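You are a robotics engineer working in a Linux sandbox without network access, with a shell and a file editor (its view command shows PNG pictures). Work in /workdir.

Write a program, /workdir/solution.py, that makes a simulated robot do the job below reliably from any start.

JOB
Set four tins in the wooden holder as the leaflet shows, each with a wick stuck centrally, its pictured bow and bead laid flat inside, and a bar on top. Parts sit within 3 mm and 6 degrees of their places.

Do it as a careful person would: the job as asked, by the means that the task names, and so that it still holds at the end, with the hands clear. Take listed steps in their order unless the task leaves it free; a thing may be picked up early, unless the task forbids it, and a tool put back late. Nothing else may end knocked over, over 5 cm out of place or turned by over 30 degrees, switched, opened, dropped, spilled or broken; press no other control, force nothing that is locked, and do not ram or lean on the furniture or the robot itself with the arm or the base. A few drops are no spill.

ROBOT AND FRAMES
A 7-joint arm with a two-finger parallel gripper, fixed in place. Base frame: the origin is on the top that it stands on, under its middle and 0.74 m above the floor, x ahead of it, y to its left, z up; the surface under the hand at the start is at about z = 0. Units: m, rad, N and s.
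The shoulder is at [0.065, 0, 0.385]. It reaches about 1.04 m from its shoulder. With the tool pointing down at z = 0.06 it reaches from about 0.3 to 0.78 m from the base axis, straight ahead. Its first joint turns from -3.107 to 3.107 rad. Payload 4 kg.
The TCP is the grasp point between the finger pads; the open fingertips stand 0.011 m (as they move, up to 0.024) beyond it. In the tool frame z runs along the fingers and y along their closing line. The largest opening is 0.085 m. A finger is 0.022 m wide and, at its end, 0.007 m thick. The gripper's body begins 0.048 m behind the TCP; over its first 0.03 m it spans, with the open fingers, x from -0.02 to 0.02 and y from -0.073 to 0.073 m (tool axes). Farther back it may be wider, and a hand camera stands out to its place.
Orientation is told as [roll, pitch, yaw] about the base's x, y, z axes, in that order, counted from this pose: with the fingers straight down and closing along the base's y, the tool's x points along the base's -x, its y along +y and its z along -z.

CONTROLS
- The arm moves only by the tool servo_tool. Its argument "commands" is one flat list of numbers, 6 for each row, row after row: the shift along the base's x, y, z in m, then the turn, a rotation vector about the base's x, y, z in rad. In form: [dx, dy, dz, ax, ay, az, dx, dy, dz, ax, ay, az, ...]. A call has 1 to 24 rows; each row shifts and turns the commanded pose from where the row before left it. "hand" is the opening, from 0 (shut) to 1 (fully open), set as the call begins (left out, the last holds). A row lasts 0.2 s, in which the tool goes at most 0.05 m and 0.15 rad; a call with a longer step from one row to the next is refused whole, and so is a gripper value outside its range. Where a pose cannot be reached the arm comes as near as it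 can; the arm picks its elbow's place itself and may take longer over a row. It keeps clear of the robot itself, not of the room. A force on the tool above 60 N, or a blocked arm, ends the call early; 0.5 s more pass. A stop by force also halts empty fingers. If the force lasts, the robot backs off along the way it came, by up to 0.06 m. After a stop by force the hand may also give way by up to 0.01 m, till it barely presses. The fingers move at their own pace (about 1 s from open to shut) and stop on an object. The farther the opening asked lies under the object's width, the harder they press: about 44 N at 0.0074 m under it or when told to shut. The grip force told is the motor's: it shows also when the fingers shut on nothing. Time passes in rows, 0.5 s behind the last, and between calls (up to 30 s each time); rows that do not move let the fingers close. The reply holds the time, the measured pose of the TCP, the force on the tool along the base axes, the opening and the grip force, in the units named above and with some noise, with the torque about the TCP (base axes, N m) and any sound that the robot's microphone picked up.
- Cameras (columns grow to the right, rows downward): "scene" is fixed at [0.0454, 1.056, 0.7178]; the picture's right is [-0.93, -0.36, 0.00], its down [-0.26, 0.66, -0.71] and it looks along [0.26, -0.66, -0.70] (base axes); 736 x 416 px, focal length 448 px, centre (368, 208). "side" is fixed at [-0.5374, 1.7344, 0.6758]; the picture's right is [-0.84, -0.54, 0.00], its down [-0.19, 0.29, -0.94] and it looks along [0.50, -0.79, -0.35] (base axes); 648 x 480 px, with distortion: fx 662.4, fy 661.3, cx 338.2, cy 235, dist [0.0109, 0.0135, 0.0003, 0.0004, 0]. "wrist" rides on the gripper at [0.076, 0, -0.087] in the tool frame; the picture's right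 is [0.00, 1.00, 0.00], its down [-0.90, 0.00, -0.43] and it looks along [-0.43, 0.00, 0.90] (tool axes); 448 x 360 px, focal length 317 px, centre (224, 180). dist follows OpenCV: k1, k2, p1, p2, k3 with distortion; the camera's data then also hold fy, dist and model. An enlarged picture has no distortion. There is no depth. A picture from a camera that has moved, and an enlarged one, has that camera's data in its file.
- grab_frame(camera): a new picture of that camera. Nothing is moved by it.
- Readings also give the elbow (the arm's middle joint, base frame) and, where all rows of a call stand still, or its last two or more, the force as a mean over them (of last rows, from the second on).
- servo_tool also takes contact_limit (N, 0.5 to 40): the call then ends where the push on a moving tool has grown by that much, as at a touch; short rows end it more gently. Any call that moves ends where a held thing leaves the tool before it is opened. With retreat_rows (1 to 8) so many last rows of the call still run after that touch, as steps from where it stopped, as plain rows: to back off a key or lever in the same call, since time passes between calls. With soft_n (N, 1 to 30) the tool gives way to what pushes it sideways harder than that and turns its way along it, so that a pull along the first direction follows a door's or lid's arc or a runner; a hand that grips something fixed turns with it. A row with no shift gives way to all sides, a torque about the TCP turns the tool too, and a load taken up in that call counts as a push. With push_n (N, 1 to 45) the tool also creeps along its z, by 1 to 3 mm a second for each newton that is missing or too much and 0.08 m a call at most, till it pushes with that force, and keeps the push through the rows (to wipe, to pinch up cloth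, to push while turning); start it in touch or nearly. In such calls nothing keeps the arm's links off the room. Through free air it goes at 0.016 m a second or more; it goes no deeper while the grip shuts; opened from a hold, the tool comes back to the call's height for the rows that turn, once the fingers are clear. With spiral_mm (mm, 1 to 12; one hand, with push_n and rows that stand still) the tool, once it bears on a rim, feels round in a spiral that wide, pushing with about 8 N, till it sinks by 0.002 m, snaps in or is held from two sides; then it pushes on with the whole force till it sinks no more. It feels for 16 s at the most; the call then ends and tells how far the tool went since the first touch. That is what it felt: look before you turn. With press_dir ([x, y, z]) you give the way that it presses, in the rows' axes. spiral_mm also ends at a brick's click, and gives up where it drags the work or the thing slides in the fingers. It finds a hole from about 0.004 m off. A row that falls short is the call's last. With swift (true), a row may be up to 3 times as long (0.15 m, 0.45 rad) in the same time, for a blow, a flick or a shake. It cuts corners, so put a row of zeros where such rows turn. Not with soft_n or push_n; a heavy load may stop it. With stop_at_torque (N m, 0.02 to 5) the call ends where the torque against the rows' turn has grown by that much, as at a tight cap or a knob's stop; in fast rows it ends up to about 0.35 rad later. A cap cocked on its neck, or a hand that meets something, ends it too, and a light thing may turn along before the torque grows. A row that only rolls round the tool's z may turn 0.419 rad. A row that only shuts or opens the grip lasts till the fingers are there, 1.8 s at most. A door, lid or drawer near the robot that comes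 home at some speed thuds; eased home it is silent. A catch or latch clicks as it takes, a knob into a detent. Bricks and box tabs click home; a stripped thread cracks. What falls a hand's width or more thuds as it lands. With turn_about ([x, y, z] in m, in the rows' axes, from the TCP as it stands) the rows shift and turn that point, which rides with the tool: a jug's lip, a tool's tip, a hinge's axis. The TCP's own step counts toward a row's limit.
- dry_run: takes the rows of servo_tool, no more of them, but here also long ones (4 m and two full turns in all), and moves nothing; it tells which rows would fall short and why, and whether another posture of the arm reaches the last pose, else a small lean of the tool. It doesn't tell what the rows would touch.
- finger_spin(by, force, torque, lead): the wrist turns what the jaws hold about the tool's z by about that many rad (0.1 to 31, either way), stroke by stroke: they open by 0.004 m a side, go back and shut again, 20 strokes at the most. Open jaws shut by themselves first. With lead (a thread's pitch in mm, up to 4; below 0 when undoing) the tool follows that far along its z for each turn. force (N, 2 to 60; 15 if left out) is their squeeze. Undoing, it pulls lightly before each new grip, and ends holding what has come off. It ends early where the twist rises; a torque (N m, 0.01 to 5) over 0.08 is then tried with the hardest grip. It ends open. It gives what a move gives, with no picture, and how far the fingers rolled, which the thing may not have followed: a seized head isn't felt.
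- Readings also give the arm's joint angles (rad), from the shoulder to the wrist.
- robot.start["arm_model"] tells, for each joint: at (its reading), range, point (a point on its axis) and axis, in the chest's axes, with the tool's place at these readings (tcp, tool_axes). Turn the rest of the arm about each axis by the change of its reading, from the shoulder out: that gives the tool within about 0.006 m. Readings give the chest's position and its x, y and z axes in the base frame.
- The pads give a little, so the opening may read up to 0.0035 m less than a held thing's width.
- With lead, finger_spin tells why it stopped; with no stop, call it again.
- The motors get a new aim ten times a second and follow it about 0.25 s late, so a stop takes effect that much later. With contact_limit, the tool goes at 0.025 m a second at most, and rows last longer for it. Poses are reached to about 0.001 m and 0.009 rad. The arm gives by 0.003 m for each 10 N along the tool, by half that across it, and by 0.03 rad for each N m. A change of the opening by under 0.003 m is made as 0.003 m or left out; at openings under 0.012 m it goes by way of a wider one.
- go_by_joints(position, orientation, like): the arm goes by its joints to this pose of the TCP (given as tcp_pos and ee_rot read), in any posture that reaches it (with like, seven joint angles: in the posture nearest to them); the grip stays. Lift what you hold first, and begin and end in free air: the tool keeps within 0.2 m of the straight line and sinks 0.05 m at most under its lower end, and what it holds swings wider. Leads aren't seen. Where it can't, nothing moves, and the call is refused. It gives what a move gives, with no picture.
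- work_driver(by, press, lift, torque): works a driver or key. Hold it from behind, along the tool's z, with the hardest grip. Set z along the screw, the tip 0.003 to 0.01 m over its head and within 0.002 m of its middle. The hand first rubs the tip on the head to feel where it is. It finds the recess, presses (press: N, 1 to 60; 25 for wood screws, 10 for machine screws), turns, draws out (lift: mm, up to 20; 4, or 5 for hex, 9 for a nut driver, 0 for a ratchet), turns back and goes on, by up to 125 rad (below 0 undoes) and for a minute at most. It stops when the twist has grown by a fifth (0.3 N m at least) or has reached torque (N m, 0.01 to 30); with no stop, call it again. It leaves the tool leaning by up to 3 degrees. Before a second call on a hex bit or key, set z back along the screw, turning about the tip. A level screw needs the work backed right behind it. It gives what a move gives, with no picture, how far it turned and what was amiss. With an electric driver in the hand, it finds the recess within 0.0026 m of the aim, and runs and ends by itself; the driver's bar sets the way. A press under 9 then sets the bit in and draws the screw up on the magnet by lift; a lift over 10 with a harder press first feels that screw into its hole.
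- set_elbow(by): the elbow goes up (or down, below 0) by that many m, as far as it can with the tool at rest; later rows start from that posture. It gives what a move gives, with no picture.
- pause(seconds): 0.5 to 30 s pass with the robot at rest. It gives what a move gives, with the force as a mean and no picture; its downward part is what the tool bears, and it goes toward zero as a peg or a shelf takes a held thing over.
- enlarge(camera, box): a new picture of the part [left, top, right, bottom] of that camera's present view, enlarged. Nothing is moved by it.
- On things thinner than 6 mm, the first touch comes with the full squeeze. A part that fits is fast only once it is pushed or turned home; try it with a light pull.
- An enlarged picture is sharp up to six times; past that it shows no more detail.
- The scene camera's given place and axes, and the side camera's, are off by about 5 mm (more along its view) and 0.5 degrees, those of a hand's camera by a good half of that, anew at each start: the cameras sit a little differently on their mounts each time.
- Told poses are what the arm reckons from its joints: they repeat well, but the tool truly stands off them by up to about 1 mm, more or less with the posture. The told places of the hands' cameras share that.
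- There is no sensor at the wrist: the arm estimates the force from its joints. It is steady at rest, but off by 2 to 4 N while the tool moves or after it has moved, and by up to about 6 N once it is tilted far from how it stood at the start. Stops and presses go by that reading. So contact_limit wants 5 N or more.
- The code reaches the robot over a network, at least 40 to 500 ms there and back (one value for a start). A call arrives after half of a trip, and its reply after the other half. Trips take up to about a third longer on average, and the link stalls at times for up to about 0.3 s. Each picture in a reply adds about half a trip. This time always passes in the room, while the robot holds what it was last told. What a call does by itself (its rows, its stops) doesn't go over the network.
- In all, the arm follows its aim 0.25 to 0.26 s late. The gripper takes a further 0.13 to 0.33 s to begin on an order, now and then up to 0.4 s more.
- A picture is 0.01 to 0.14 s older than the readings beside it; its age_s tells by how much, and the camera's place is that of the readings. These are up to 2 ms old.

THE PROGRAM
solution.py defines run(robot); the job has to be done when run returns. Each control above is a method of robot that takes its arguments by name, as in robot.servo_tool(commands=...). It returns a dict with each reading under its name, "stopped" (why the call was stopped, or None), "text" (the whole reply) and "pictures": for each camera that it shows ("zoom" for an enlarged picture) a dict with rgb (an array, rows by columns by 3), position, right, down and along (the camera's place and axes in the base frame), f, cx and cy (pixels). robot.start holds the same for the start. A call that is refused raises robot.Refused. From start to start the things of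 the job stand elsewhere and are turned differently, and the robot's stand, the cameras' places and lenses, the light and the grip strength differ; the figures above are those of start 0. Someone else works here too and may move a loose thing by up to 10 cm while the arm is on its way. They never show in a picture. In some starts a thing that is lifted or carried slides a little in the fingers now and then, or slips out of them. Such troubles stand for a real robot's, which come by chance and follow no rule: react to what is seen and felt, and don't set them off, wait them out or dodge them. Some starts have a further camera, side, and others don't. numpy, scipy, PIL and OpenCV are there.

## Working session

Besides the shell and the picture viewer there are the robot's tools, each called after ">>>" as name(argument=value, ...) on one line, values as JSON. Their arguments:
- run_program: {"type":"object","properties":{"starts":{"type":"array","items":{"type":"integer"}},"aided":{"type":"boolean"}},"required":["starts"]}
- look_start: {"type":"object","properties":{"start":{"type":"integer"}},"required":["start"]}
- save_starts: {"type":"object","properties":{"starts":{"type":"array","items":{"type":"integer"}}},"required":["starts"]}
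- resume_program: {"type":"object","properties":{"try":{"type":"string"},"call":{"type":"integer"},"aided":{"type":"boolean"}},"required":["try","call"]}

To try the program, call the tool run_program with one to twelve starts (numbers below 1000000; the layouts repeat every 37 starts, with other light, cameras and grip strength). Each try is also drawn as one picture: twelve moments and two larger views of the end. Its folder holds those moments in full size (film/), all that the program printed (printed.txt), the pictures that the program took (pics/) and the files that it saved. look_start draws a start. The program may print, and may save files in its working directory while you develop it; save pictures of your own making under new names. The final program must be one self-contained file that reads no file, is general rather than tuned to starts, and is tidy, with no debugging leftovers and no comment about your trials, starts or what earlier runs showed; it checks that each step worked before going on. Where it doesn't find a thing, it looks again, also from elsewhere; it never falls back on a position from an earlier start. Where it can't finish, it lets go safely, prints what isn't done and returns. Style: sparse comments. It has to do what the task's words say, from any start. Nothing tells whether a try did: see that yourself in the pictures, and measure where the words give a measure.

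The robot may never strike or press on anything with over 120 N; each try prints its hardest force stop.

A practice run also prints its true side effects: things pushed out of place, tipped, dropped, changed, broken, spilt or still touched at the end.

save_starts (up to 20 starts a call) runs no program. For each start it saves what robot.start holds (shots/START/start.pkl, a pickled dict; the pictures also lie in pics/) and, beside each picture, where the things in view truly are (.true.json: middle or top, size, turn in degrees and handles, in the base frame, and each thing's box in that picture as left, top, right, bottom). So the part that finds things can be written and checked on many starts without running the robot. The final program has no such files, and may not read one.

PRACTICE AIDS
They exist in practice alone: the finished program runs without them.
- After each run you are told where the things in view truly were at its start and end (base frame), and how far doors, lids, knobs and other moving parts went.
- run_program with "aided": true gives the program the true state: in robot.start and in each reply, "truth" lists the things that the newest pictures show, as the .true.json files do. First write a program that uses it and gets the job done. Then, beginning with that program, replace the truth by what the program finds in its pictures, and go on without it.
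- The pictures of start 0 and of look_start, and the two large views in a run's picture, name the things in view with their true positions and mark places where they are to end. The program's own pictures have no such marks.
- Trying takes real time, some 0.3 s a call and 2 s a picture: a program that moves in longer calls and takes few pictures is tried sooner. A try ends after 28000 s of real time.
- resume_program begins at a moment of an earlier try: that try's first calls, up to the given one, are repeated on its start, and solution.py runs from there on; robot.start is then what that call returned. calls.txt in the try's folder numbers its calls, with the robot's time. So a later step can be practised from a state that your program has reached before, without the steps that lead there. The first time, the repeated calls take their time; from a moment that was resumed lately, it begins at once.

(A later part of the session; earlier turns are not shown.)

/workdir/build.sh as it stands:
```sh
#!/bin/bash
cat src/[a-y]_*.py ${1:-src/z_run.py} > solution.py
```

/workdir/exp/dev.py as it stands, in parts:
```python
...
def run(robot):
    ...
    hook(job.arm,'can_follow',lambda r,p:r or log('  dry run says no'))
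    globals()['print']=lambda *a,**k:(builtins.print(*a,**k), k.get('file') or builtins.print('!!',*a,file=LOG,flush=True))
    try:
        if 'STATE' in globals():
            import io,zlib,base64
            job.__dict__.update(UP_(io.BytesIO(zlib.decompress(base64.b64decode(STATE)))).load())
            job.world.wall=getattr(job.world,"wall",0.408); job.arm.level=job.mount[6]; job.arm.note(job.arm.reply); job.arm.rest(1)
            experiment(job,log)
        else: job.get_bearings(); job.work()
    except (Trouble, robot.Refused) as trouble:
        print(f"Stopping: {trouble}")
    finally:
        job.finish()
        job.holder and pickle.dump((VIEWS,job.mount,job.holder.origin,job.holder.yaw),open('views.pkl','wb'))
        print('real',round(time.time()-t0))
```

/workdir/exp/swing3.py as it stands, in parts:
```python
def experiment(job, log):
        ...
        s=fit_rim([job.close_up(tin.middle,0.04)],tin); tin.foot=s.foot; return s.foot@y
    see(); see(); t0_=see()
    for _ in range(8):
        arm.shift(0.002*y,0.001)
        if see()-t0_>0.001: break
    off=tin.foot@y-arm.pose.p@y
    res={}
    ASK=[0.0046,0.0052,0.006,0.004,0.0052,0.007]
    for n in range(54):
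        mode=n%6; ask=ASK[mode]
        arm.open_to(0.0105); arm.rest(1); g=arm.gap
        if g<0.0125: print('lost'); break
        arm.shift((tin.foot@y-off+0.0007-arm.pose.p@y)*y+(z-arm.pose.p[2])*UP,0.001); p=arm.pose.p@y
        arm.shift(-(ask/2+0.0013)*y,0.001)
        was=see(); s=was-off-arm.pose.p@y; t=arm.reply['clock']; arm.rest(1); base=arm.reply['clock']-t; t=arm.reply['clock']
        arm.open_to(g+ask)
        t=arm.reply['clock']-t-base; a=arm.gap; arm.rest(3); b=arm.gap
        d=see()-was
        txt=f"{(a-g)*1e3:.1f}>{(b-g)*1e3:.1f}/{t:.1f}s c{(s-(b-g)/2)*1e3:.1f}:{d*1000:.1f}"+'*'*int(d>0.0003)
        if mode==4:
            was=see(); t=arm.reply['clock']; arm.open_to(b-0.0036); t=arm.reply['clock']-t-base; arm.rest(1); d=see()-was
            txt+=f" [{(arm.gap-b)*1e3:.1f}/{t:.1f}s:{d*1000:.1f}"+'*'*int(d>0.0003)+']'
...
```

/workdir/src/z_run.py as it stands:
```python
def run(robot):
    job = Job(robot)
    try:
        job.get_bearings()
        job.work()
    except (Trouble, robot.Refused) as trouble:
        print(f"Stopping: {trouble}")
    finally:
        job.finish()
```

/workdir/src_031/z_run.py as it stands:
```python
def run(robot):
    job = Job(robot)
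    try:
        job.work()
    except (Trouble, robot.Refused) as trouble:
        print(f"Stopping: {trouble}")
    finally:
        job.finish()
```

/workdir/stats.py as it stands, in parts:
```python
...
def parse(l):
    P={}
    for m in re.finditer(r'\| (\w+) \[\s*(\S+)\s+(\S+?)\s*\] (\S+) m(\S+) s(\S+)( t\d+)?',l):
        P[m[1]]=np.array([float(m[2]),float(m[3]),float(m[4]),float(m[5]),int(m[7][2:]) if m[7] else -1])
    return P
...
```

```bash
cd /workdir; sed -e 's/ASK=\[.*\]/ASK=[0.00615,0.0063,0.0065,0.00675]/; s/range(54)/range(44)/; s/mode=n%6/mode=n%4/; s/(ask\/2+0.0013)/(ask\/2+0.0007)/' exp/swing3.py > exp/swing4.py
./build.sh exp/dev.py; sed -i 's/        else: job.get_bearings(); job.work()/        else: experiment(job,log)/' solution.py; cat exp/swing4.py >> solution.py; python -c "import ast;ast.parse(open('solution.py').read())"; cat cl; SKIP='glide|feel|look #|took|STOP|mount' ./cl 101 20 0 99999 170 | head -230
```

```text
#!/bin/bash
# cl RUN START FROM TO [width]
F='s/ 0.0 m/ m/g; s/ s[01]\.[0-9]*//g; s/INSPECT/I/; s/: the arm was stopped: stopped//; s/; the commanded.*//; s/ direct True rights False//; s/ rights False//; s/ q \[.*//; s/ lean \[ *-*0\. *-*0\. *-*0\.\]//'
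awk -v a=$3 -v b=$4 '/^[0-9]+s/{t=$1+0} t>=a && t<=b' runs/$1_start$2/log.txt | grep -vE "^[0-9]+s +(${SKIP:-glide|feel|look #|STOP|took})" | tr -s ' ' | sed "$F" | cut -c1-${5:-200}
150s STOCK 149 
 tin [-208.74 226.21 0. ] yaw -0.2 sc 0.98 
 tin [-196.63 81.06 0. ] yaw -0.2 sc 0.98 
 tin [-202.58 -43.68 0. ] yaw -0.2 sc 0.98 
 tin [199.67 291.68 0. ] yaw -0.2 sc 0.96 
 bar [125.63 312.9 0. ] yaw 71.7 sc 0.93 
 bar [ 15.84 255.75 0. ] yaw 66.9 sc 0.92 
 bar [-108.26 153.28 0. ] yaw 68.4 sc 0.87 
 bar [154.2 197.68 0. ] yaw 33.3 sc 0.85 
 wick [ 144.89 -113.06 0. ] yaw -0.2 ax [-0. 0. 1.] sc 0.97 
 wick [ 22.73 -329.43 0. ] yaw -0.2 ax [-0. 0. 1.] sc 0.96 
 wick [ 52.05 -272.61 5.3 ] yaw -0.2 ax [-0.01 0.01 1. ] sc 0.82 
 wick [ -70.45 -239.05 5.64] yaw -90.3 ax [-0. -1. 0.03] sc 0.72 
 bead [ -69.15 -199.35 4. ] yaw 178.1 sc 0.88 
 bow [ 56.89 -153.14 4. ] yaw -0.1 sc 0.86 
 bow [ -69.18 -153.12 4. ] yaw -15.1 sc 0.85 
 bow [ -27.16 -153.14 4. ] yaw 20.1 sc 0.85 
 bead [ 57.03 -199.33 4. ] yaw -133.9 sc 0.84 
 bead [ 15.01 -199.23 4. ] yaw -143.1 sc 0.82 
 bead [ -27.29 -199.36 4. ] yaw -165.8 sc 0.82 
 bow [ 15.15 -153.23 4. ] yaw 9.8 sc 0.81
217s PLAN 0 tin [-196.64 81.05 0. ] yaw -0.2 sc 0.98 cost 0.0 twist -0.04 w 0.072
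252s I #3 0 | tin [ 0.19 -0.74] m0.26
252s PLAN 1 tin [-208.78 226.2 0. ] yaw -0.2 sc 0.98 cost 0.0 twist -0.05 w 0.072
284s I #7 1 | tin [-0.11 0.23] m0.09
284s PLAN 2 tin [-202.57 -43.69 0. ] yaw -0.2 sc 0.98 cost 0.0 twist -0.07 w 0.072
319s I #11 2 | tin [-0.44 0.02] m0.15
319s PLAN 3 tin [199.62 291.75 0. ] yaw -0.2 sc 0.96 cost 1.0 lean [ 26. -15. 0.] twist -0.07 w 0.072
356s I #15 3 | tin [-0.26 0.76] m0.27
356s PLAN 0 wick [ 144.92 -113. 0. ] yaw -0.2 ax [-0. 0. 1.] sc 0.97 cost 0.0 twist -0.03 w 0.018
420s lifts True
430s I #29 0 | tin [-0.33 -0.15] m0.12 | wick [-1.65 -0.02] m0.55
430s PLAN 1 wick [ 52.1 -272.57 5.3 ] yaw -0.2 ax [-0.01 0.01 1. ] sc 0.82 cost 0.0 twist 0.12 w 0.018
475s lifts True
485s I #37 1 | tin [-0.02 0.12] m0.04 | wick [-1.71 -0. ] m0.57
485s PLAN 2 wick [ 22.8 -329.39 0. ] yaw -0.2 ax [-0. 0. 1.] sc 0.96 cost 0.33 direct False lean [-9. 5. 0.] twist 0.4 w 0.018
514s parked
514s PLAN 2 wick [-180. -80. 0.] yaw 29.8 ax [0. 0. 1.] sc 0.89 cost 0.0 twist -0.01 w 0.018
578s lifts False
618s I #58 2 | tin [0.22 0.41] m0.15 | wick [-1.23 -0.06] m0.51
618s W press_again 2 
651s lifts False 0.004
663s I #63 2 | tin [ 0.54 -0.12] m0.18 | wick [-1.16 0.2 ] m0.58
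663s W press_again 2 
698s lifts False 0.004
704s W withdraw 2 ('wick', 'bow')
710s I #68 2 | tin [ 0.38 -0.29] m0.16
710s PLAN 2 wick [ 44.92 -43.06 8. ] yaw -0.2 ax [0. 0. 1.] sc 1.00 cost 0.0 twist -0.03 w 0.018
753s lifts True
763s I #76 2 | tin [-0.32 0.03] m0.11 | wick [-1.84 0.04] m0.61
763s W dislodge wick [ -70.4 -239.03 5.64] yaw -90.3 ax [-0. -1. 0.03] sc 0.72 
763s W rake wick [ -70.4 -239.03 5.64] yaw -90.3 ax [-0. -1. 0.03] sc 0.72 
!! wick 4: a wick is out of reach
852s STOCK 470 
 bar [ 15.78 255.67 0. ] yaw 67.1 sc 0.97 
 bar [154.49 197.23 0. ] yaw 32.1 sc 0.94 
 bar [-107.81 153.49 0. ] yaw 68.3 sc 0.93 
 bar [125.47 312.94 0. ] yaw 71.7 sc 0.92 
 wick [ -70.28 -238.96 6.12] yaw -90.3 ax [-0. -1. 0.] sc 0.66 
 bead [ -69.04 -199.1 4. ] yaw -170.5 sc 0.88 
 bow [ -69.03 -152.93 4. ] yaw -15.0 sc 0.86 
 bow [ -27.1 -152.92 4. ] yaw 19.9 sc 0.86 
 bow [ 57.15 -153.12 4. ] yaw -0.2 sc 0.85 
 bead [ 57.13 -199.14 4. ] yaw -97.2 sc 0.84 
 bead [ 15.04 -199.06 4. ] yaw -52.4 sc 0.83 
 bead [ -26.92 -199.31 4. ] yaw -141.6 sc 0.82 
 bow [ 15.13 -153.27 4. ] yaw 9.8 sc 0.79
888s I #78 3 | tin [-0.35 0.67] m0.25
888s PLAN 3 wick [ -70.28 -238.96 6.12] yaw -90.3 ax [-0. -1. 0.] sc 0.66 cost 3.6 direct False lean [-30. 0. 0.] twist 0.27 w 0.021
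900s W dislodge wick [ -70.8 -238.65 6.41] yaw -90.4 ax [-0. -1. 0.] sc 0.74 
900s W rake wick [ -70.8 -238.65 6.41] yaw -90.4 ax [-0. -1. 0.] sc 0.74 
!! wick 4: a wick is out of reach
1008s STOCK 571 
 bar [ 15.97 255.54 0. ] yaw 67.6 sc 0.97 
 bar [154.4 197.29 0. ] yaw 32.0 sc 0.96 
 bar [-108.74 154. 0. ] yaw 68.3 sc 0.90 
 bar [125.44 312.93 0. ] yaw 71.7 sc 0.86 
 wick [ -70.29 -238.74 6.61] yaw -90.4 ax [-0. -1. -0.] sc 0.72 
 bead [ -69.19 -199.14 4. ] yaw -95.6 sc 0.89 
 bow [ -69.21 -153.26 4. ] yaw -14.8 sc 0.87 
 bow [ 57.11 -153.11 4. ] yaw 0.1 sc 0.86 
 bow [ -27.03 -153. 4. ] yaw 20.4 sc 0.84 
 bead [ 57.21 -198.94 4. ] yaw -128.1 sc 0.84 
 bead [ 15.03 -199.21 4. ] yaw -62.7 sc 0.83 
 bead [ -26.92 -198.82 4. ] yaw -151.8 sc 0.82 
 bow [ 15.04 -153.22 4. ] yaw 10.2 sc 0.80
1047s I #82 3 | tin [-0.35 0.75] m0.28
1047s PLAN 3 wick [ -70.29 -238.74 6.61] yaw -90.4 ax [-0. -1. -0.] sc 0.72 cost 3.6 direct False lean [-30. 0. 0.] twist 0.27 w 0.021
1071s UNFLIP [1.18, 0.456, -0.023, 2.049, 0.019, 0.641, 2.48]
1079s W dislodge wick [ -70.92 -237.02 6.79] yaw -90.3 ax [-0. -1. -0.01] sc 0.69 
1079s W rake wick [ -70.92 -237.02 6.79] yaw -90.3 ax [-0. -1. -0.01] sc 0.69 
1197s STOCK 681 
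 bar [ 15.54 255.67 0. ] yaw 67.1 sc 0.98 
 bar [154.47 197.21 0. ] yaw 32.0 sc 0.96 
 bar [125.6 312.93 0. ] yaw 71.7 sc 0.88 
 bar [-108.08 153.7 0. ] yaw 68.4 sc 0.87 
 wick [ -75.43 -240.3 6.17] yaw -90.0 ax [ 0. -1. 0.01] sc 0.73 
 bead [ -69.32 -199.27 4. ] yaw 90.0 sc 0.89 
 bow [ -69.31 -153.13 4. ] yaw -14.8 sc 0.86 
 bow [ 56.83 -153.17 4. ] yaw 0.1 sc 0.85 
 bow [ -27.25 -153.14 4. ] yaw 20.2 sc 0.85 
 bead [ 56.92 -199.35 4. ] yaw -177.3 sc 0.84 
 bead [ 14.92 -199.24 4. ] yaw -122.8 sc 0.83 
 bead [ -27.43 -199.26 4. ] yaw 153.3 sc 0.82 
 bow [ 15.08 -153.32 4. ] yaw 9.6 sc 0.80
1197s W dislodge wick [ -75.43 -240.3 6.17] yaw -90.0 ax [ 0. -1. 0.01] sc 0.73 
1197s W rake wick [ -75.43 -240.3 6.17] yaw -90.0 ax [ 0. -1. 0.01] sc 0.73 
!! wick 4: a wick is out of reach
1314s STOCK 766 
 bar [ 15.51 255.64 0. ] yaw 67.1 sc 0.99 
 bar [-108.4 153.43 0. ] yaw 68.4 sc 0.94 
 bar [126.16 312.96 0. ] yaw 71.8 sc 0.92 
 bar [154.61 197.12 0. ] yaw 32.1 sc 0.91 
 wick [ -75.11 -240.08 5.57] yaw -90.0 ax [ 0. -1. 0.01] sc 0.78 
 bead [ -69.13 -198.87 4. ] yaw -143.3 sc 0.87 
 bow [ -69.01 -152.79 4. ] yaw -15.1 sc 0.85 
 bow [ 57.09 -153.11 4. ] yaw 0.0 sc 0.85 
 bow [ -27.15 -152.72 4. ] yaw 19.8 sc 0.84 
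 bead [ 57.13 -198.99 4. ] yaw -102.1 sc 0.84 
 bead [ 14.86 -198.87 4. ] yaw -121.7 sc 0.83 
 bow [ 15.17 -153.18 4. ] yaw 9.9 sc 0.81 
 bead [ -26.97 -199.18 4. ] yaw -135.0 sc 0.81
1350s I #86 3 | tin [-0.3 0.75] m0.27
1350s W dislodge wick [ -75.11 -240.08 5.57] yaw -90.0 ax [ 0. -1. 0.01] sc 0.78 
1350s W rake wick [ -75.11 -240.08 5.57] yaw -90.0 ax [ 0. -1. 0.01] sc 0.78 
!! wick 4: a wick is out of reach
1395s UNFLIP [0.791, 0.257, -0.113, 2.197, -0.346, 1.23, 2.695]
1455s STOCK 858 
 bar [154.39 197.45 0. ] yaw 32.1 sc 0.98 
 bar [ 15.44 255.55 0. ] yaw 66.5 sc 0.97 
 bar [125.4 312.98 0. ] yaw 71.7 sc 0.87 
 bar [-108.22 153.55 0. ] yaw 68.4 sc 0.79 
 wick [ -74.95 -239.92 6.55] yaw -90.1 ax [ 0. -1. -0.02] sc 0.74 
 bead [ -68.99 -199.17 4. ] yaw -118.8 sc 0.88 
 bow [ 57.05 -152.8 4. ] yaw -0.1 sc 0.86 
 bow [ -69.05 -153.23 4. ] yaw -14.7 sc 0.86 
 bow [ -27.01 -152.99 4. ] yaw 19.9 sc 0.85 
 bead [ 57.09 -199.36 4. ] yaw 167.8 sc 0.85 
 bead [ 15.21 -199.38 4. ] yaw -152.6 sc 0.82 
 bead [ -26.81 -199.14 4. ] yaw -127.0 sc 0.81 
 bow [ 15.28 -153.23 4. ] yaw 10.0 sc 0.80
1492s I #88 3 | tin [-0.26 0.74] m0.26
1492s W dislodge wick [ -74.95 -239.92 6.55] yaw -90.1 ax [ 0. -1. -0.02] sc 0.74 
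1492s W rake wick [ -74.95 -239.92 6.55] yaw -90.1 ax [ 0. -1. -0.02] sc 0.74 
!! wick 4: a wick is out of reach
1588s STOCK 948 
 bar [ 15.46 255.72 0. ] yaw 67.1 sc 0.98 
 bar [154.69 197.05 0. ] yaw 32.1 sc 0.94 
 bar [125.58 313.02 0. ] yaw 71.7 sc 0.87 
 bar [-108.26 153.6 0. ] yaw 68.4 sc 0.84 
 wick [ -75.23 -240.05 5.99] yaw -89.9 ax [ 0. -1. 0.01] sc 0.75 
 bead [ -69.21 -199.03 4. ] yaw -117.9 sc 0.89 
 bow [ 57. -153.01 4. ] yaw -0.3 sc 0.87 
 bow [ -69.26 -153.14 4. ] yaw -14.7 sc 0.86 
 bow [ -27.22 -152.98 4. ] yaw 19.9 sc 0.85 
 bead [ 56.92 -199.21 4. ] yaw 172.2 sc 0.84 
 bead [ 15.04 -199.22 4. ] yaw -100.5 sc 0.83 
 bow [ 15.05 -153.25 4. ] yaw 10.0 sc 0.83 
 bead [ -27.1 -199.01 4. ] yaw -157.2 sc 0.81
1625s I #90 3 | tin [-0.29 0.79] m0.28
1625s W dislodge wick [ -75.23 -240.05 5.99] yaw -89.9 ax [ 0. -1. 0.01] sc 0.75 
1625s W rake wick [ -75.23 -240.05 5.99] yaw -89.9 ax [ 0. -1. 0.01] sc 0.75 
!! wick 4: a wick is out of reach
1709s STOCK 1033 
 bar [ 15.74 255.84 0. ] yaw 66.8 sc 0.98 
 bar [125.43 313.12 0. ] yaw 71.7 sc 0.94 
 bar [154.59 197.29 0. ] yaw 32.1 sc 0.91 
 bar [-108.31 153.6 0. ] yaw 68.5 sc 0.91 
 wick [ -75.13 -240.02 6.02] yaw -90.1 ax [ 0. -1. 0.01] sc 0.71 
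 bead [ -69.14 -198.94 4. ] yaw -122.5 sc 0.88 
 bow [ -69.05 -152.8 4. ] yaw -15.1 sc 0.86 
 bow [ -27.17 -152.8 4. ] yaw 19.7 sc 0.86 
 bow [ 57.02 -153.06 4. ] yaw 0.0 sc 0.86 
 bead [ 57.06 -199.01 4. ] yaw -110.6 sc 0.85 
 bead [ 15.19 -199.01 4. ] yaw -101.1 sc 0.83 
 bead [ -27.07 -199.17 4. ] yaw -159.7 sc 0.81 
 bow [ 15.32 -153.4 4. ] yaw 10.1 sc 0.80
1748s I #92 3 | tin [-0.34 0.81] m0.29
1748s W dislodge wick [ -75.13 -240.02 6.02] yaw -90.1 ax [ 0. -1. 0.01] sc 0.71 
1748s W rake wick [ -75.13 -240.02 6.02] yaw -90.1 ax [ 0. -1. 0.01] sc 0.71 
1863s STOCK 1130 
 bar [ 16.15 255.55 0. ] yaw 67.1 sc 0.98 
 bar [154.57 197.13 0. ] yaw 32.3 sc 0.94 
 bar [-107.97 153.48 0. ] yaw 68.3 sc 0.90 
 bar [125.59 312.87 0. ] yaw 71.7 sc 0.88 
 wick [ -38.34 -236.69 6.45] yaw -102.5 ax [-0.21 -0.98 0. ] sc 0.76 
 bead [ -69.13 -199.19 4. ] yaw -80.0 sc 0.89 
 bow [ 56.98 -153.11 4. ] yaw 0.0 sc 0.87 
 bow [ -27.06 -153.07 4. ] yaw 20.3 sc 0.86 
 bow [ -69.11 -153.14 4. ] yaw -14.8 sc 0.86 
 bead [ 57.07 -199.24 4. ] yaw 153.8 sc 0.85 
 bead [ 15.11 -199.12 4. ] yaw -136.2 sc 0.84 
 bead [ -27.25 -199.22 4. ] yaw -115.0 sc 0.82
1863s PLAN 3 wick [ -38.34 -236.69 6.45] yaw -102.5 ax [-0.21 -0.98 0. ] sc 0.76 cost 2.6 direct False twist 0.36 w 0.021
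1906s PLAN 3 wick [ -38.72 -236.56 7.01] yaw -102.5 ax [-0.21 -0.98 -0. ] sc 0.61 cost 2.6 direct False twist 0.35 w 0.021
1943s parked
1943s PLAN 3 wick [-243.42 -53.43 7.5 ] yaw 29.8 ax [ 0.86 0.5 -0.12] sc 0.96 cost -0.9 direct False rights True lean [-26. 45. 0.] twist 2.42 w 0.016
1951s PLAN 3 wick [-245.19 -49.35 6.41] yaw 26.3 ax [ 0.89 0.44 -0.1 ] sc 0.89 cost -0.9 direct False rights True lean [-23. 47. 0.] twist 2.38 w 0.016
1994s parked
1994s PLAN 3 wick [-240. -40. 0.] yaw -90.2 ax [0. 0. 1.] sc 0.99 cost 0.0 twist 0.11 w 0.018
2031s lifts True
2040s I #106 3 | tin [-0.34 0.68] m0.25 | wick [-1.92 0.75] m0.69
2040s PLAN 0 bow [ 56.98 -153.11 4. ] yaw 0.0 sc 0.87 cost 0.0 twist -0.92 w 0.032
2085s I #111 0 | tin [-0.22 -0.35] m0.14 | wick [-1.55 -0.17] m0.52 | bow [10.41 -0.22] -1.6 m0.98
2085s W push 0 7.8
2114s I #114 0 | tin [-0.2 -0.37] m0.14 | wick [-1.54 -0.21] m0.52 | bow [10.88 -0.29] 0.1 m0.90
!! bow 2: no bow was found
2211s STOCK 1280 
 bar [ 16.16 255.48 0. ] yaw 67.0 sc 1.00 
 bar [154.4 197.28 0. ] yaw 31.8 sc 0.98 
 bar [125.48 312.72 0. ] yaw 71.7 sc 0.86 
 bar [-108.21 153.47 0. ] yaw 68.4 sc 0.86 
 bead [ -77.19 -202.71 4. ] yaw -122.5 sc 0.89 
 bow [ -68.37 -153.67 4. ] yaw -14.6 sc 0.86 
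 bead [ 44.5 -213.78 4. ] yaw 168.7 sc 0.86 
 bow [ -26.19 -153.33 4. ] yaw 20.5 sc 0.84 
 bead [ 0.31 -202.18 4. ] yaw -163.3 sc 0.83 
 bead [ -41.71 -211.82 4. ] yaw -75.1 sc 0.82 
 bow [ 15.9 -153.31 4. ] yaw 10.3 sc 0.81
2229s I #116 0 | tin [-0.17 -0.36] m0.13 | wick [-1.6 -0.18] m0.54 | bow [10.9 -0.26] 0.1 m0.90
2233s I #118 1 | tin [-0.01 -0.05] m0.02 | wick [-1.66 -0.13] m0.56
2237s I #120 2 | tin [-0.28 0.06] m0.10 | wick [-1.77 0.05] m0.59
2242s I #122 3 | tin [-0.38 0.7 ] m0.26 | wick [-1.96 0.78] m0.70
2262s W examined bow [ 15.76 -152.9 4. ] yaw 10.4 sc 0.92 flat True [0. 0. 1.] 
2262s PLAN 1 bow [ 15.76 -152.9 4. ] yaw 10.4 sc 0.92 cost 0.0 twist -0.84 w 0.032
2305s I #130 1 | tin [-0.36 0.09] m0.12 | wick [-1.96 -0.04] m0.65 | bow [11.41 0.35] 1.5 m0.92
2305s PLAN 2 bow [ -68.37 -153.67 4. ] yaw -14.6 sc 0.86 cost 0.0 twist -1.5 w 0.032
2350s I #135 2 | tin [ 0.14 -0.66] m0.22 | wick [-1.4 -0.62] m0.51 | bow [11.82 -0.54] -0.2 m0.95
2350s W push 2 7.54
2372s I #138 2 | tin [ 0.1 -0.54] m0.18 | wick [-1.44 -0.5 ] m0.51 | bow [11.74 -0.41] -0.1 m0.92
```

>>> run_program(starts=[0,14], aided=true)

```text
start 0: the program ran to its end; ended at 752 s after 573 calls; force stops 0; side effects: none; picture: runs/104_start0/film.png
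truly, at the start (base frame, m): unwicked tin middle [0.212, 0.672, 0.013], turned -129.0 degrees; tabbed wick middle [0.19, 0.301, 0.027], turned -136.0 degrees; puffy black bow middle [0.251, 0.247, 0.008], turned -80.0 degrees; large yellow bead middle [0.209, 0.201, 0.011], turned -90.0 degrees; wick bar middle [0.468, 0.701, 0.006], turned 145.0 degrees; unwicked tin middle [0.073, 0.474, 0.013], turned 24.0 degrees; tabbed wick middle [0.37, 0.261, 0.027], turned 70.0 degrees; puffy red bow middle [0.167, 0.247, 0.008], turned -105.0 degrees; large green bead middle [0.293, 0.201, 0.011], turned -90.0 degrees; wick bar middle [0.348, 0.554, 0.006], turned -97.0 degrees; unwicked tin middle [0.39, 0.443, 0.013], turned 142.0 degrees; tabbed wick middle [0.391, 0.089, 0.027], turned -164.0 degrees; puffy blue bow middle [0.293, 0.247, 0.008], turned -90.0 degrees; large pink bead middle [0.167, 0.201, 0.011], turned -90.0 degrees; wick bar middle [0.25, 0.568, 0.006], turned 98.0 degrees; unwicked tin middle [0.072, 0.671, 0.013], turned -63.0 degrees
truly, at the end (base frame, m): unwicked tin middle [0.212, 0.672, 0.013], turned -129.0 degrees; tabbed wick middle [0.19, 0.301, 0.027], turned -136.0 degrees; puffy black bow middle [0.251, 0.247, 0.008], turned -80.0 degrees; large yellow bead middle [0.209, 0.201, 0.011], turned -90.0 degrees; wick bar middle [0.468, 0.701, 0.006], turned 145.0 degrees; unwicked tin middle [0.073, 0.474, 0.013], turned 24.0 degrees; tabbed wick middle [0.37, 0.261, 0.027], turned 70.0 degrees; puffy red bow middle [0.167, 0.247, 0.008], turned -105.0 degrees; large green bead middle [0.293, 0.201, 0.011], turned -90.0 degrees; wick bar middle [-0.009, 0.361, 0.006], turned -90.0 degrees; unwicked tin middle [0.39, 0.443, 0.013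], turned 142.0 degrees; tabbed wick middle [0.391, 0.089, 0.027], turned -164.0 degrees; puffy blue bow middle [0.293, 0.247, 0.008], turned -90.0 degrees; large pink bead middle [0.167, 0.201, 0.011], turned -90.0 degrees; wick bar middle [0.25, 0.568, 0.006], turned 98.0 degrees; unwicked tin middle [-0.062, 0.36, 0.013], turned -68.0 degrees
Not done: tin 1, tin 2, tin 3, tin 4, wick 1, wick 2, wick 3, wick 4, bow 1, bow 2, bow 3, bow 4, bead 1, bead 2, bead 3, bead 4, bar 1, bar 2, bar 3, bar 4
real 354

start 14: the program ran to its end; ended at 594 s after 574 calls; force stops 0; side effects: none; picture: runs/104_start14/film.png
truly, at the start (base frame, m): unwicked tin middle [0.047, 0.62, 0.013], turned 115.0 degrees; tabbed wick middle [0.336, 0.468, 0.027], turned 153.0 degrees; puffy black bow middle [0.238, 0.354, 0.008], turned -76.0 degrees; large yellow bead middle [0.199, 0.304, 0.011], turned -86.0 degrees; wick bar middle [0.447, 0.789, 0.006], turned -23.0 degrees; unwicked tin middle [0.229, 0.656, 0.013], turned 42.0 degrees; tabbed wick middle [0.363, 0.386, 0.027], turned -54.0 degrees; puffy red bow middle [0.154, 0.347, 0.008], turned -101.0 degrees; large green bead middle [0.283, 0.311, 0.011], turned -86.0 degrees; wick bar middle [0.342, 0.763, 0.006], turned 145.0 degrees; unwicked tin middle [0.23, 0.765, 0.013], turned 118.0 degrees; tabbed wick middle [0.347, 0.285, 0.027], turned 100.0 degrees; puffy blue bow middle [0.28, 0.357, 0.008], turned -86.0 degrees; large pink bead middle [0.157, 0.301, 0.011], turned -86.0 degrees; wick bar middle [0.366, 0.687, 0.006], turned 176.0 degrees; unwicked tin middle [0.064, 0.795, 0.013], turned -168.0 degrees
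truly, at the end (base frame, m): unwicked tin middle [0.047, 0.62, 0.013], turned 115.0 degrees; puffy black bow middle [0.238, 0.354, 0.008], turned -76.0 degrees; large yellow bead middle [0.199, 0.304, 0.011], turned -86.0 degrees; wick bar middle [0.447, 0.789, 0.006], turned -23.0 degrees; unwicked tin middle [-0.035, 0.442, 0.013], turned 67.0 degrees; tabbed wick middle [0.363, 0.386, 0.027], turned -54.0 degrees; puffy red bow middle [0.154, 0.347, 0.008], turned -101.0 degrees; large green bead middle [0.283, 0.311, 0.011], turned -86.0 degrees; wick bar middle [0.342, 0.763, 0.006], turned 145.0 degrees; unwicked tin middle [0.23, 0.765, 0.013], turned 118.0 degrees; tabbed wick middle [0.347, 0.285, 0.027], turned 100.0 degrees; puffy blue bow middle [0.28, 0.357, 0.008], turned -86.0 degrees; large pink bead middle [0.157, 0.301, 0.011], turned -86.0 degrees; wick bar middle [0.366, 0.687, 0.006], turned 176.0 degrees; unwicked tin middle [0.064, 0.795, 0.013], turned -168.0 degrees; tabbed wick middle [0.395, 0.435, 0.027], turned -131.0 degrees
Not done: tin 1, tin 2, tin 3, tin 4, wick 1, wick 2, wick 3, wick 4, bow 1, bow 2, bow 3, bow 4, bead 1, bead 2, bead 3, bead 4, bar 1, bar 2, bar 3, bar 4
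real 308
```

```bash
cd /workdir; grep -h " R " runs/104_start*/log.txt
```

```text
746s R 0 0.00615 6.3>6.3/-0.1s c0.3:0.6* | 6.9>6.9/0.1s c0.0:0.6* | 6.9>6.9/-0.1s c0.0:0.1 | 6.3>6.3/0.2s c1.0:1.2* | 6.9>6.9/-0.2s c-0.1:0.2 | 6.9>6.9/-0.1s c-0.2:0.3 | 6.9>6.9/0.2s c-0.4:1.9* | 6.9>6.9/-0.1s c0.3:0.1 | 6.9>6.9/-0.1s c-0.0:0.0 | 6.3>6.3/0.0s c-0.0:1.1* | 6.3>6.3/0.0s c-0.0:1.9*
746s R 1 0.0063 6.9>6.9/0.3s c-0.9:1.3* | 6.9>6.9/0.0s c0.5:-0.0 | 6.9>6.9/-0.1s c0.4:-0.3 | 6.9>6.9/-0.1s c0.9:0.1 | 6.9>6.9/-0.1s c-0.3:-0.2 | 6.3>6.9/0.2s c-0.8:1.8* | 6.3>6.3/-0.3s c-0.6:-0.0 | 6.3>6.3/-0.1s c0.2:1.8* | 6.3>6.3/0.2s c0.1:1.5* | 6.9>6.9/-0.1s c-0.0:0.2 | 6.9>6.9/0.3s c0.7:0.0
746s R 2 0.0065 6.3>6.3/-0.1s c0.4:1.2* | 6.9>6.9/0.1s c0.1:-0.1 | 6.9>6.9/0.1s c0.1:-0.0 | 6.9>6.9/-0.1s c-0.1:0.1 | 6.9>6.9/-0.1s c0.1:-0.1 | 6.3>6.3/-0.1s c0.6:0.3* | 6.3>6.3/0.2s c0.5:1.0* | 6.3>6.3/-0.1s c0.9:0.1 | 6.9>6.9/-0.4s c0.5:-0.1 | 6.9>6.9/-0.1s c0.5:0.1 | 6.9>6.9/-0.1s c0.5:-0.2
746s R 3 0.00675 6.3>6.3/0.0s c0.6:1.2* | 6.9>6.9/0.1s c-0.1:1.4* | 6.9>6.9/-0.1s c0.6:-0.1 | 6.9>6.9/-0.2s c0.7:0.1 | 6.9>6.9/-0.1s c0.8:-0.1 | 6.3>6.3/0.5s c0.6:1.2* | 6.9>6.9/0.0s c0.9:0.1 | 6.9>6.9/-0.2s c0.7:-0.1 | 6.9>6.9/-0.1s c0.6:0.0 | 6.9>6.9/-0.1s c-0.5:-0.0 | 6.9>6.9/-0.2s c-0.1:-0.1
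590s R 0 0.00615 6.3>6.3/0.3s c0.5:0.2 | 6.3>6.3/0.1s c0.3:1.1* | 6.3>6.3/0.3s c-0.3:-0.1 | 6.3>6.3/0.3s c0.1:0.2 | 6.3>6.3/0.1s c-0.4:0.1 | 6.3>6.3/0.3s c-0.5:0.4* | 6.3>6.3/0.1s c0.2:0.1 | 6.3>6.3/0.3s c0.3:-0.0 | 6.3>6.3/0.3s c1.0:0.0 | 6.3>6.3/0.7s c0.6:-0.2 | 6.3>6.3/0.5s c0.9:-0.1
590s R 1 0.0063 6.3>6.3/0.3s c-0.0:0.5* | 6.3>6.3/0.3s c-0.1:1.4* | 6.3>6.3/0.1s c0.2:0.1 | 6.3>6.3/0.6s c0.6:1.4* | 6.3>6.3/0.3s c0.5:0.0 | 6.3>6.3/0.1s c0.9:-0.0 | 6.7>6.7/0.6s c0.4:0.8* | 6.3>6.3/0.6s c0.6:-0.1 | 6.3>6.3/0.7s c-2.4:2.5* | 6.3>6.3/0.7s c-0.3:0.5* | 6.3>6.3/1.0s c0.3:1.2*
590s R 2 0.0065 6.3>6.3/0.3s c-0.1:0.2 | 6.3>6.3/0.3s c-1.1:-0.0 | 6.3>6.3/0.6s c0.9:-0.0 | 6.7>6.7/0.6s c0.5:1.1* | 6.3>6.3/0.3s c0.3:-0.0 | 6.7>6.7/0.4s c0.3:0.9* | 6.3>6.3/0.3s c-0.1:0.2 | 6.3>6.3/0.4s c0.8:0.0 | 6.3>6.3/0.7s c1.0:0.5* | 6.3>6.3/0.7s c0.1:-0.1 | 6.3>6.3/1.5s c0.4:-0.0
590s R 3 0.00675 6.7>6.7/0.3s c-0.6:0.3 | 6.3>6.3/0.0s c0.1:-0.0 | 6.3>6.3/0.3s c0.6:1.3* | 6.3>6.3/0.0s c-0.3:-0.3 | 6.3>6.3/0.3s c1.3:-0.1 | 6.3>6.3/0.3s c-0.3:0.1 | 6.3>6.3/0.3s c0.8:-0.1 | 6.3>6.3/0.3s c0.4:0.0 | 6.3>6.3/0.7s c-1.0:1.8* | 6.3>6.3/0.7s c0.3:1.2* | 6.3>6.3/1.1s c-1.3:2.3*
```

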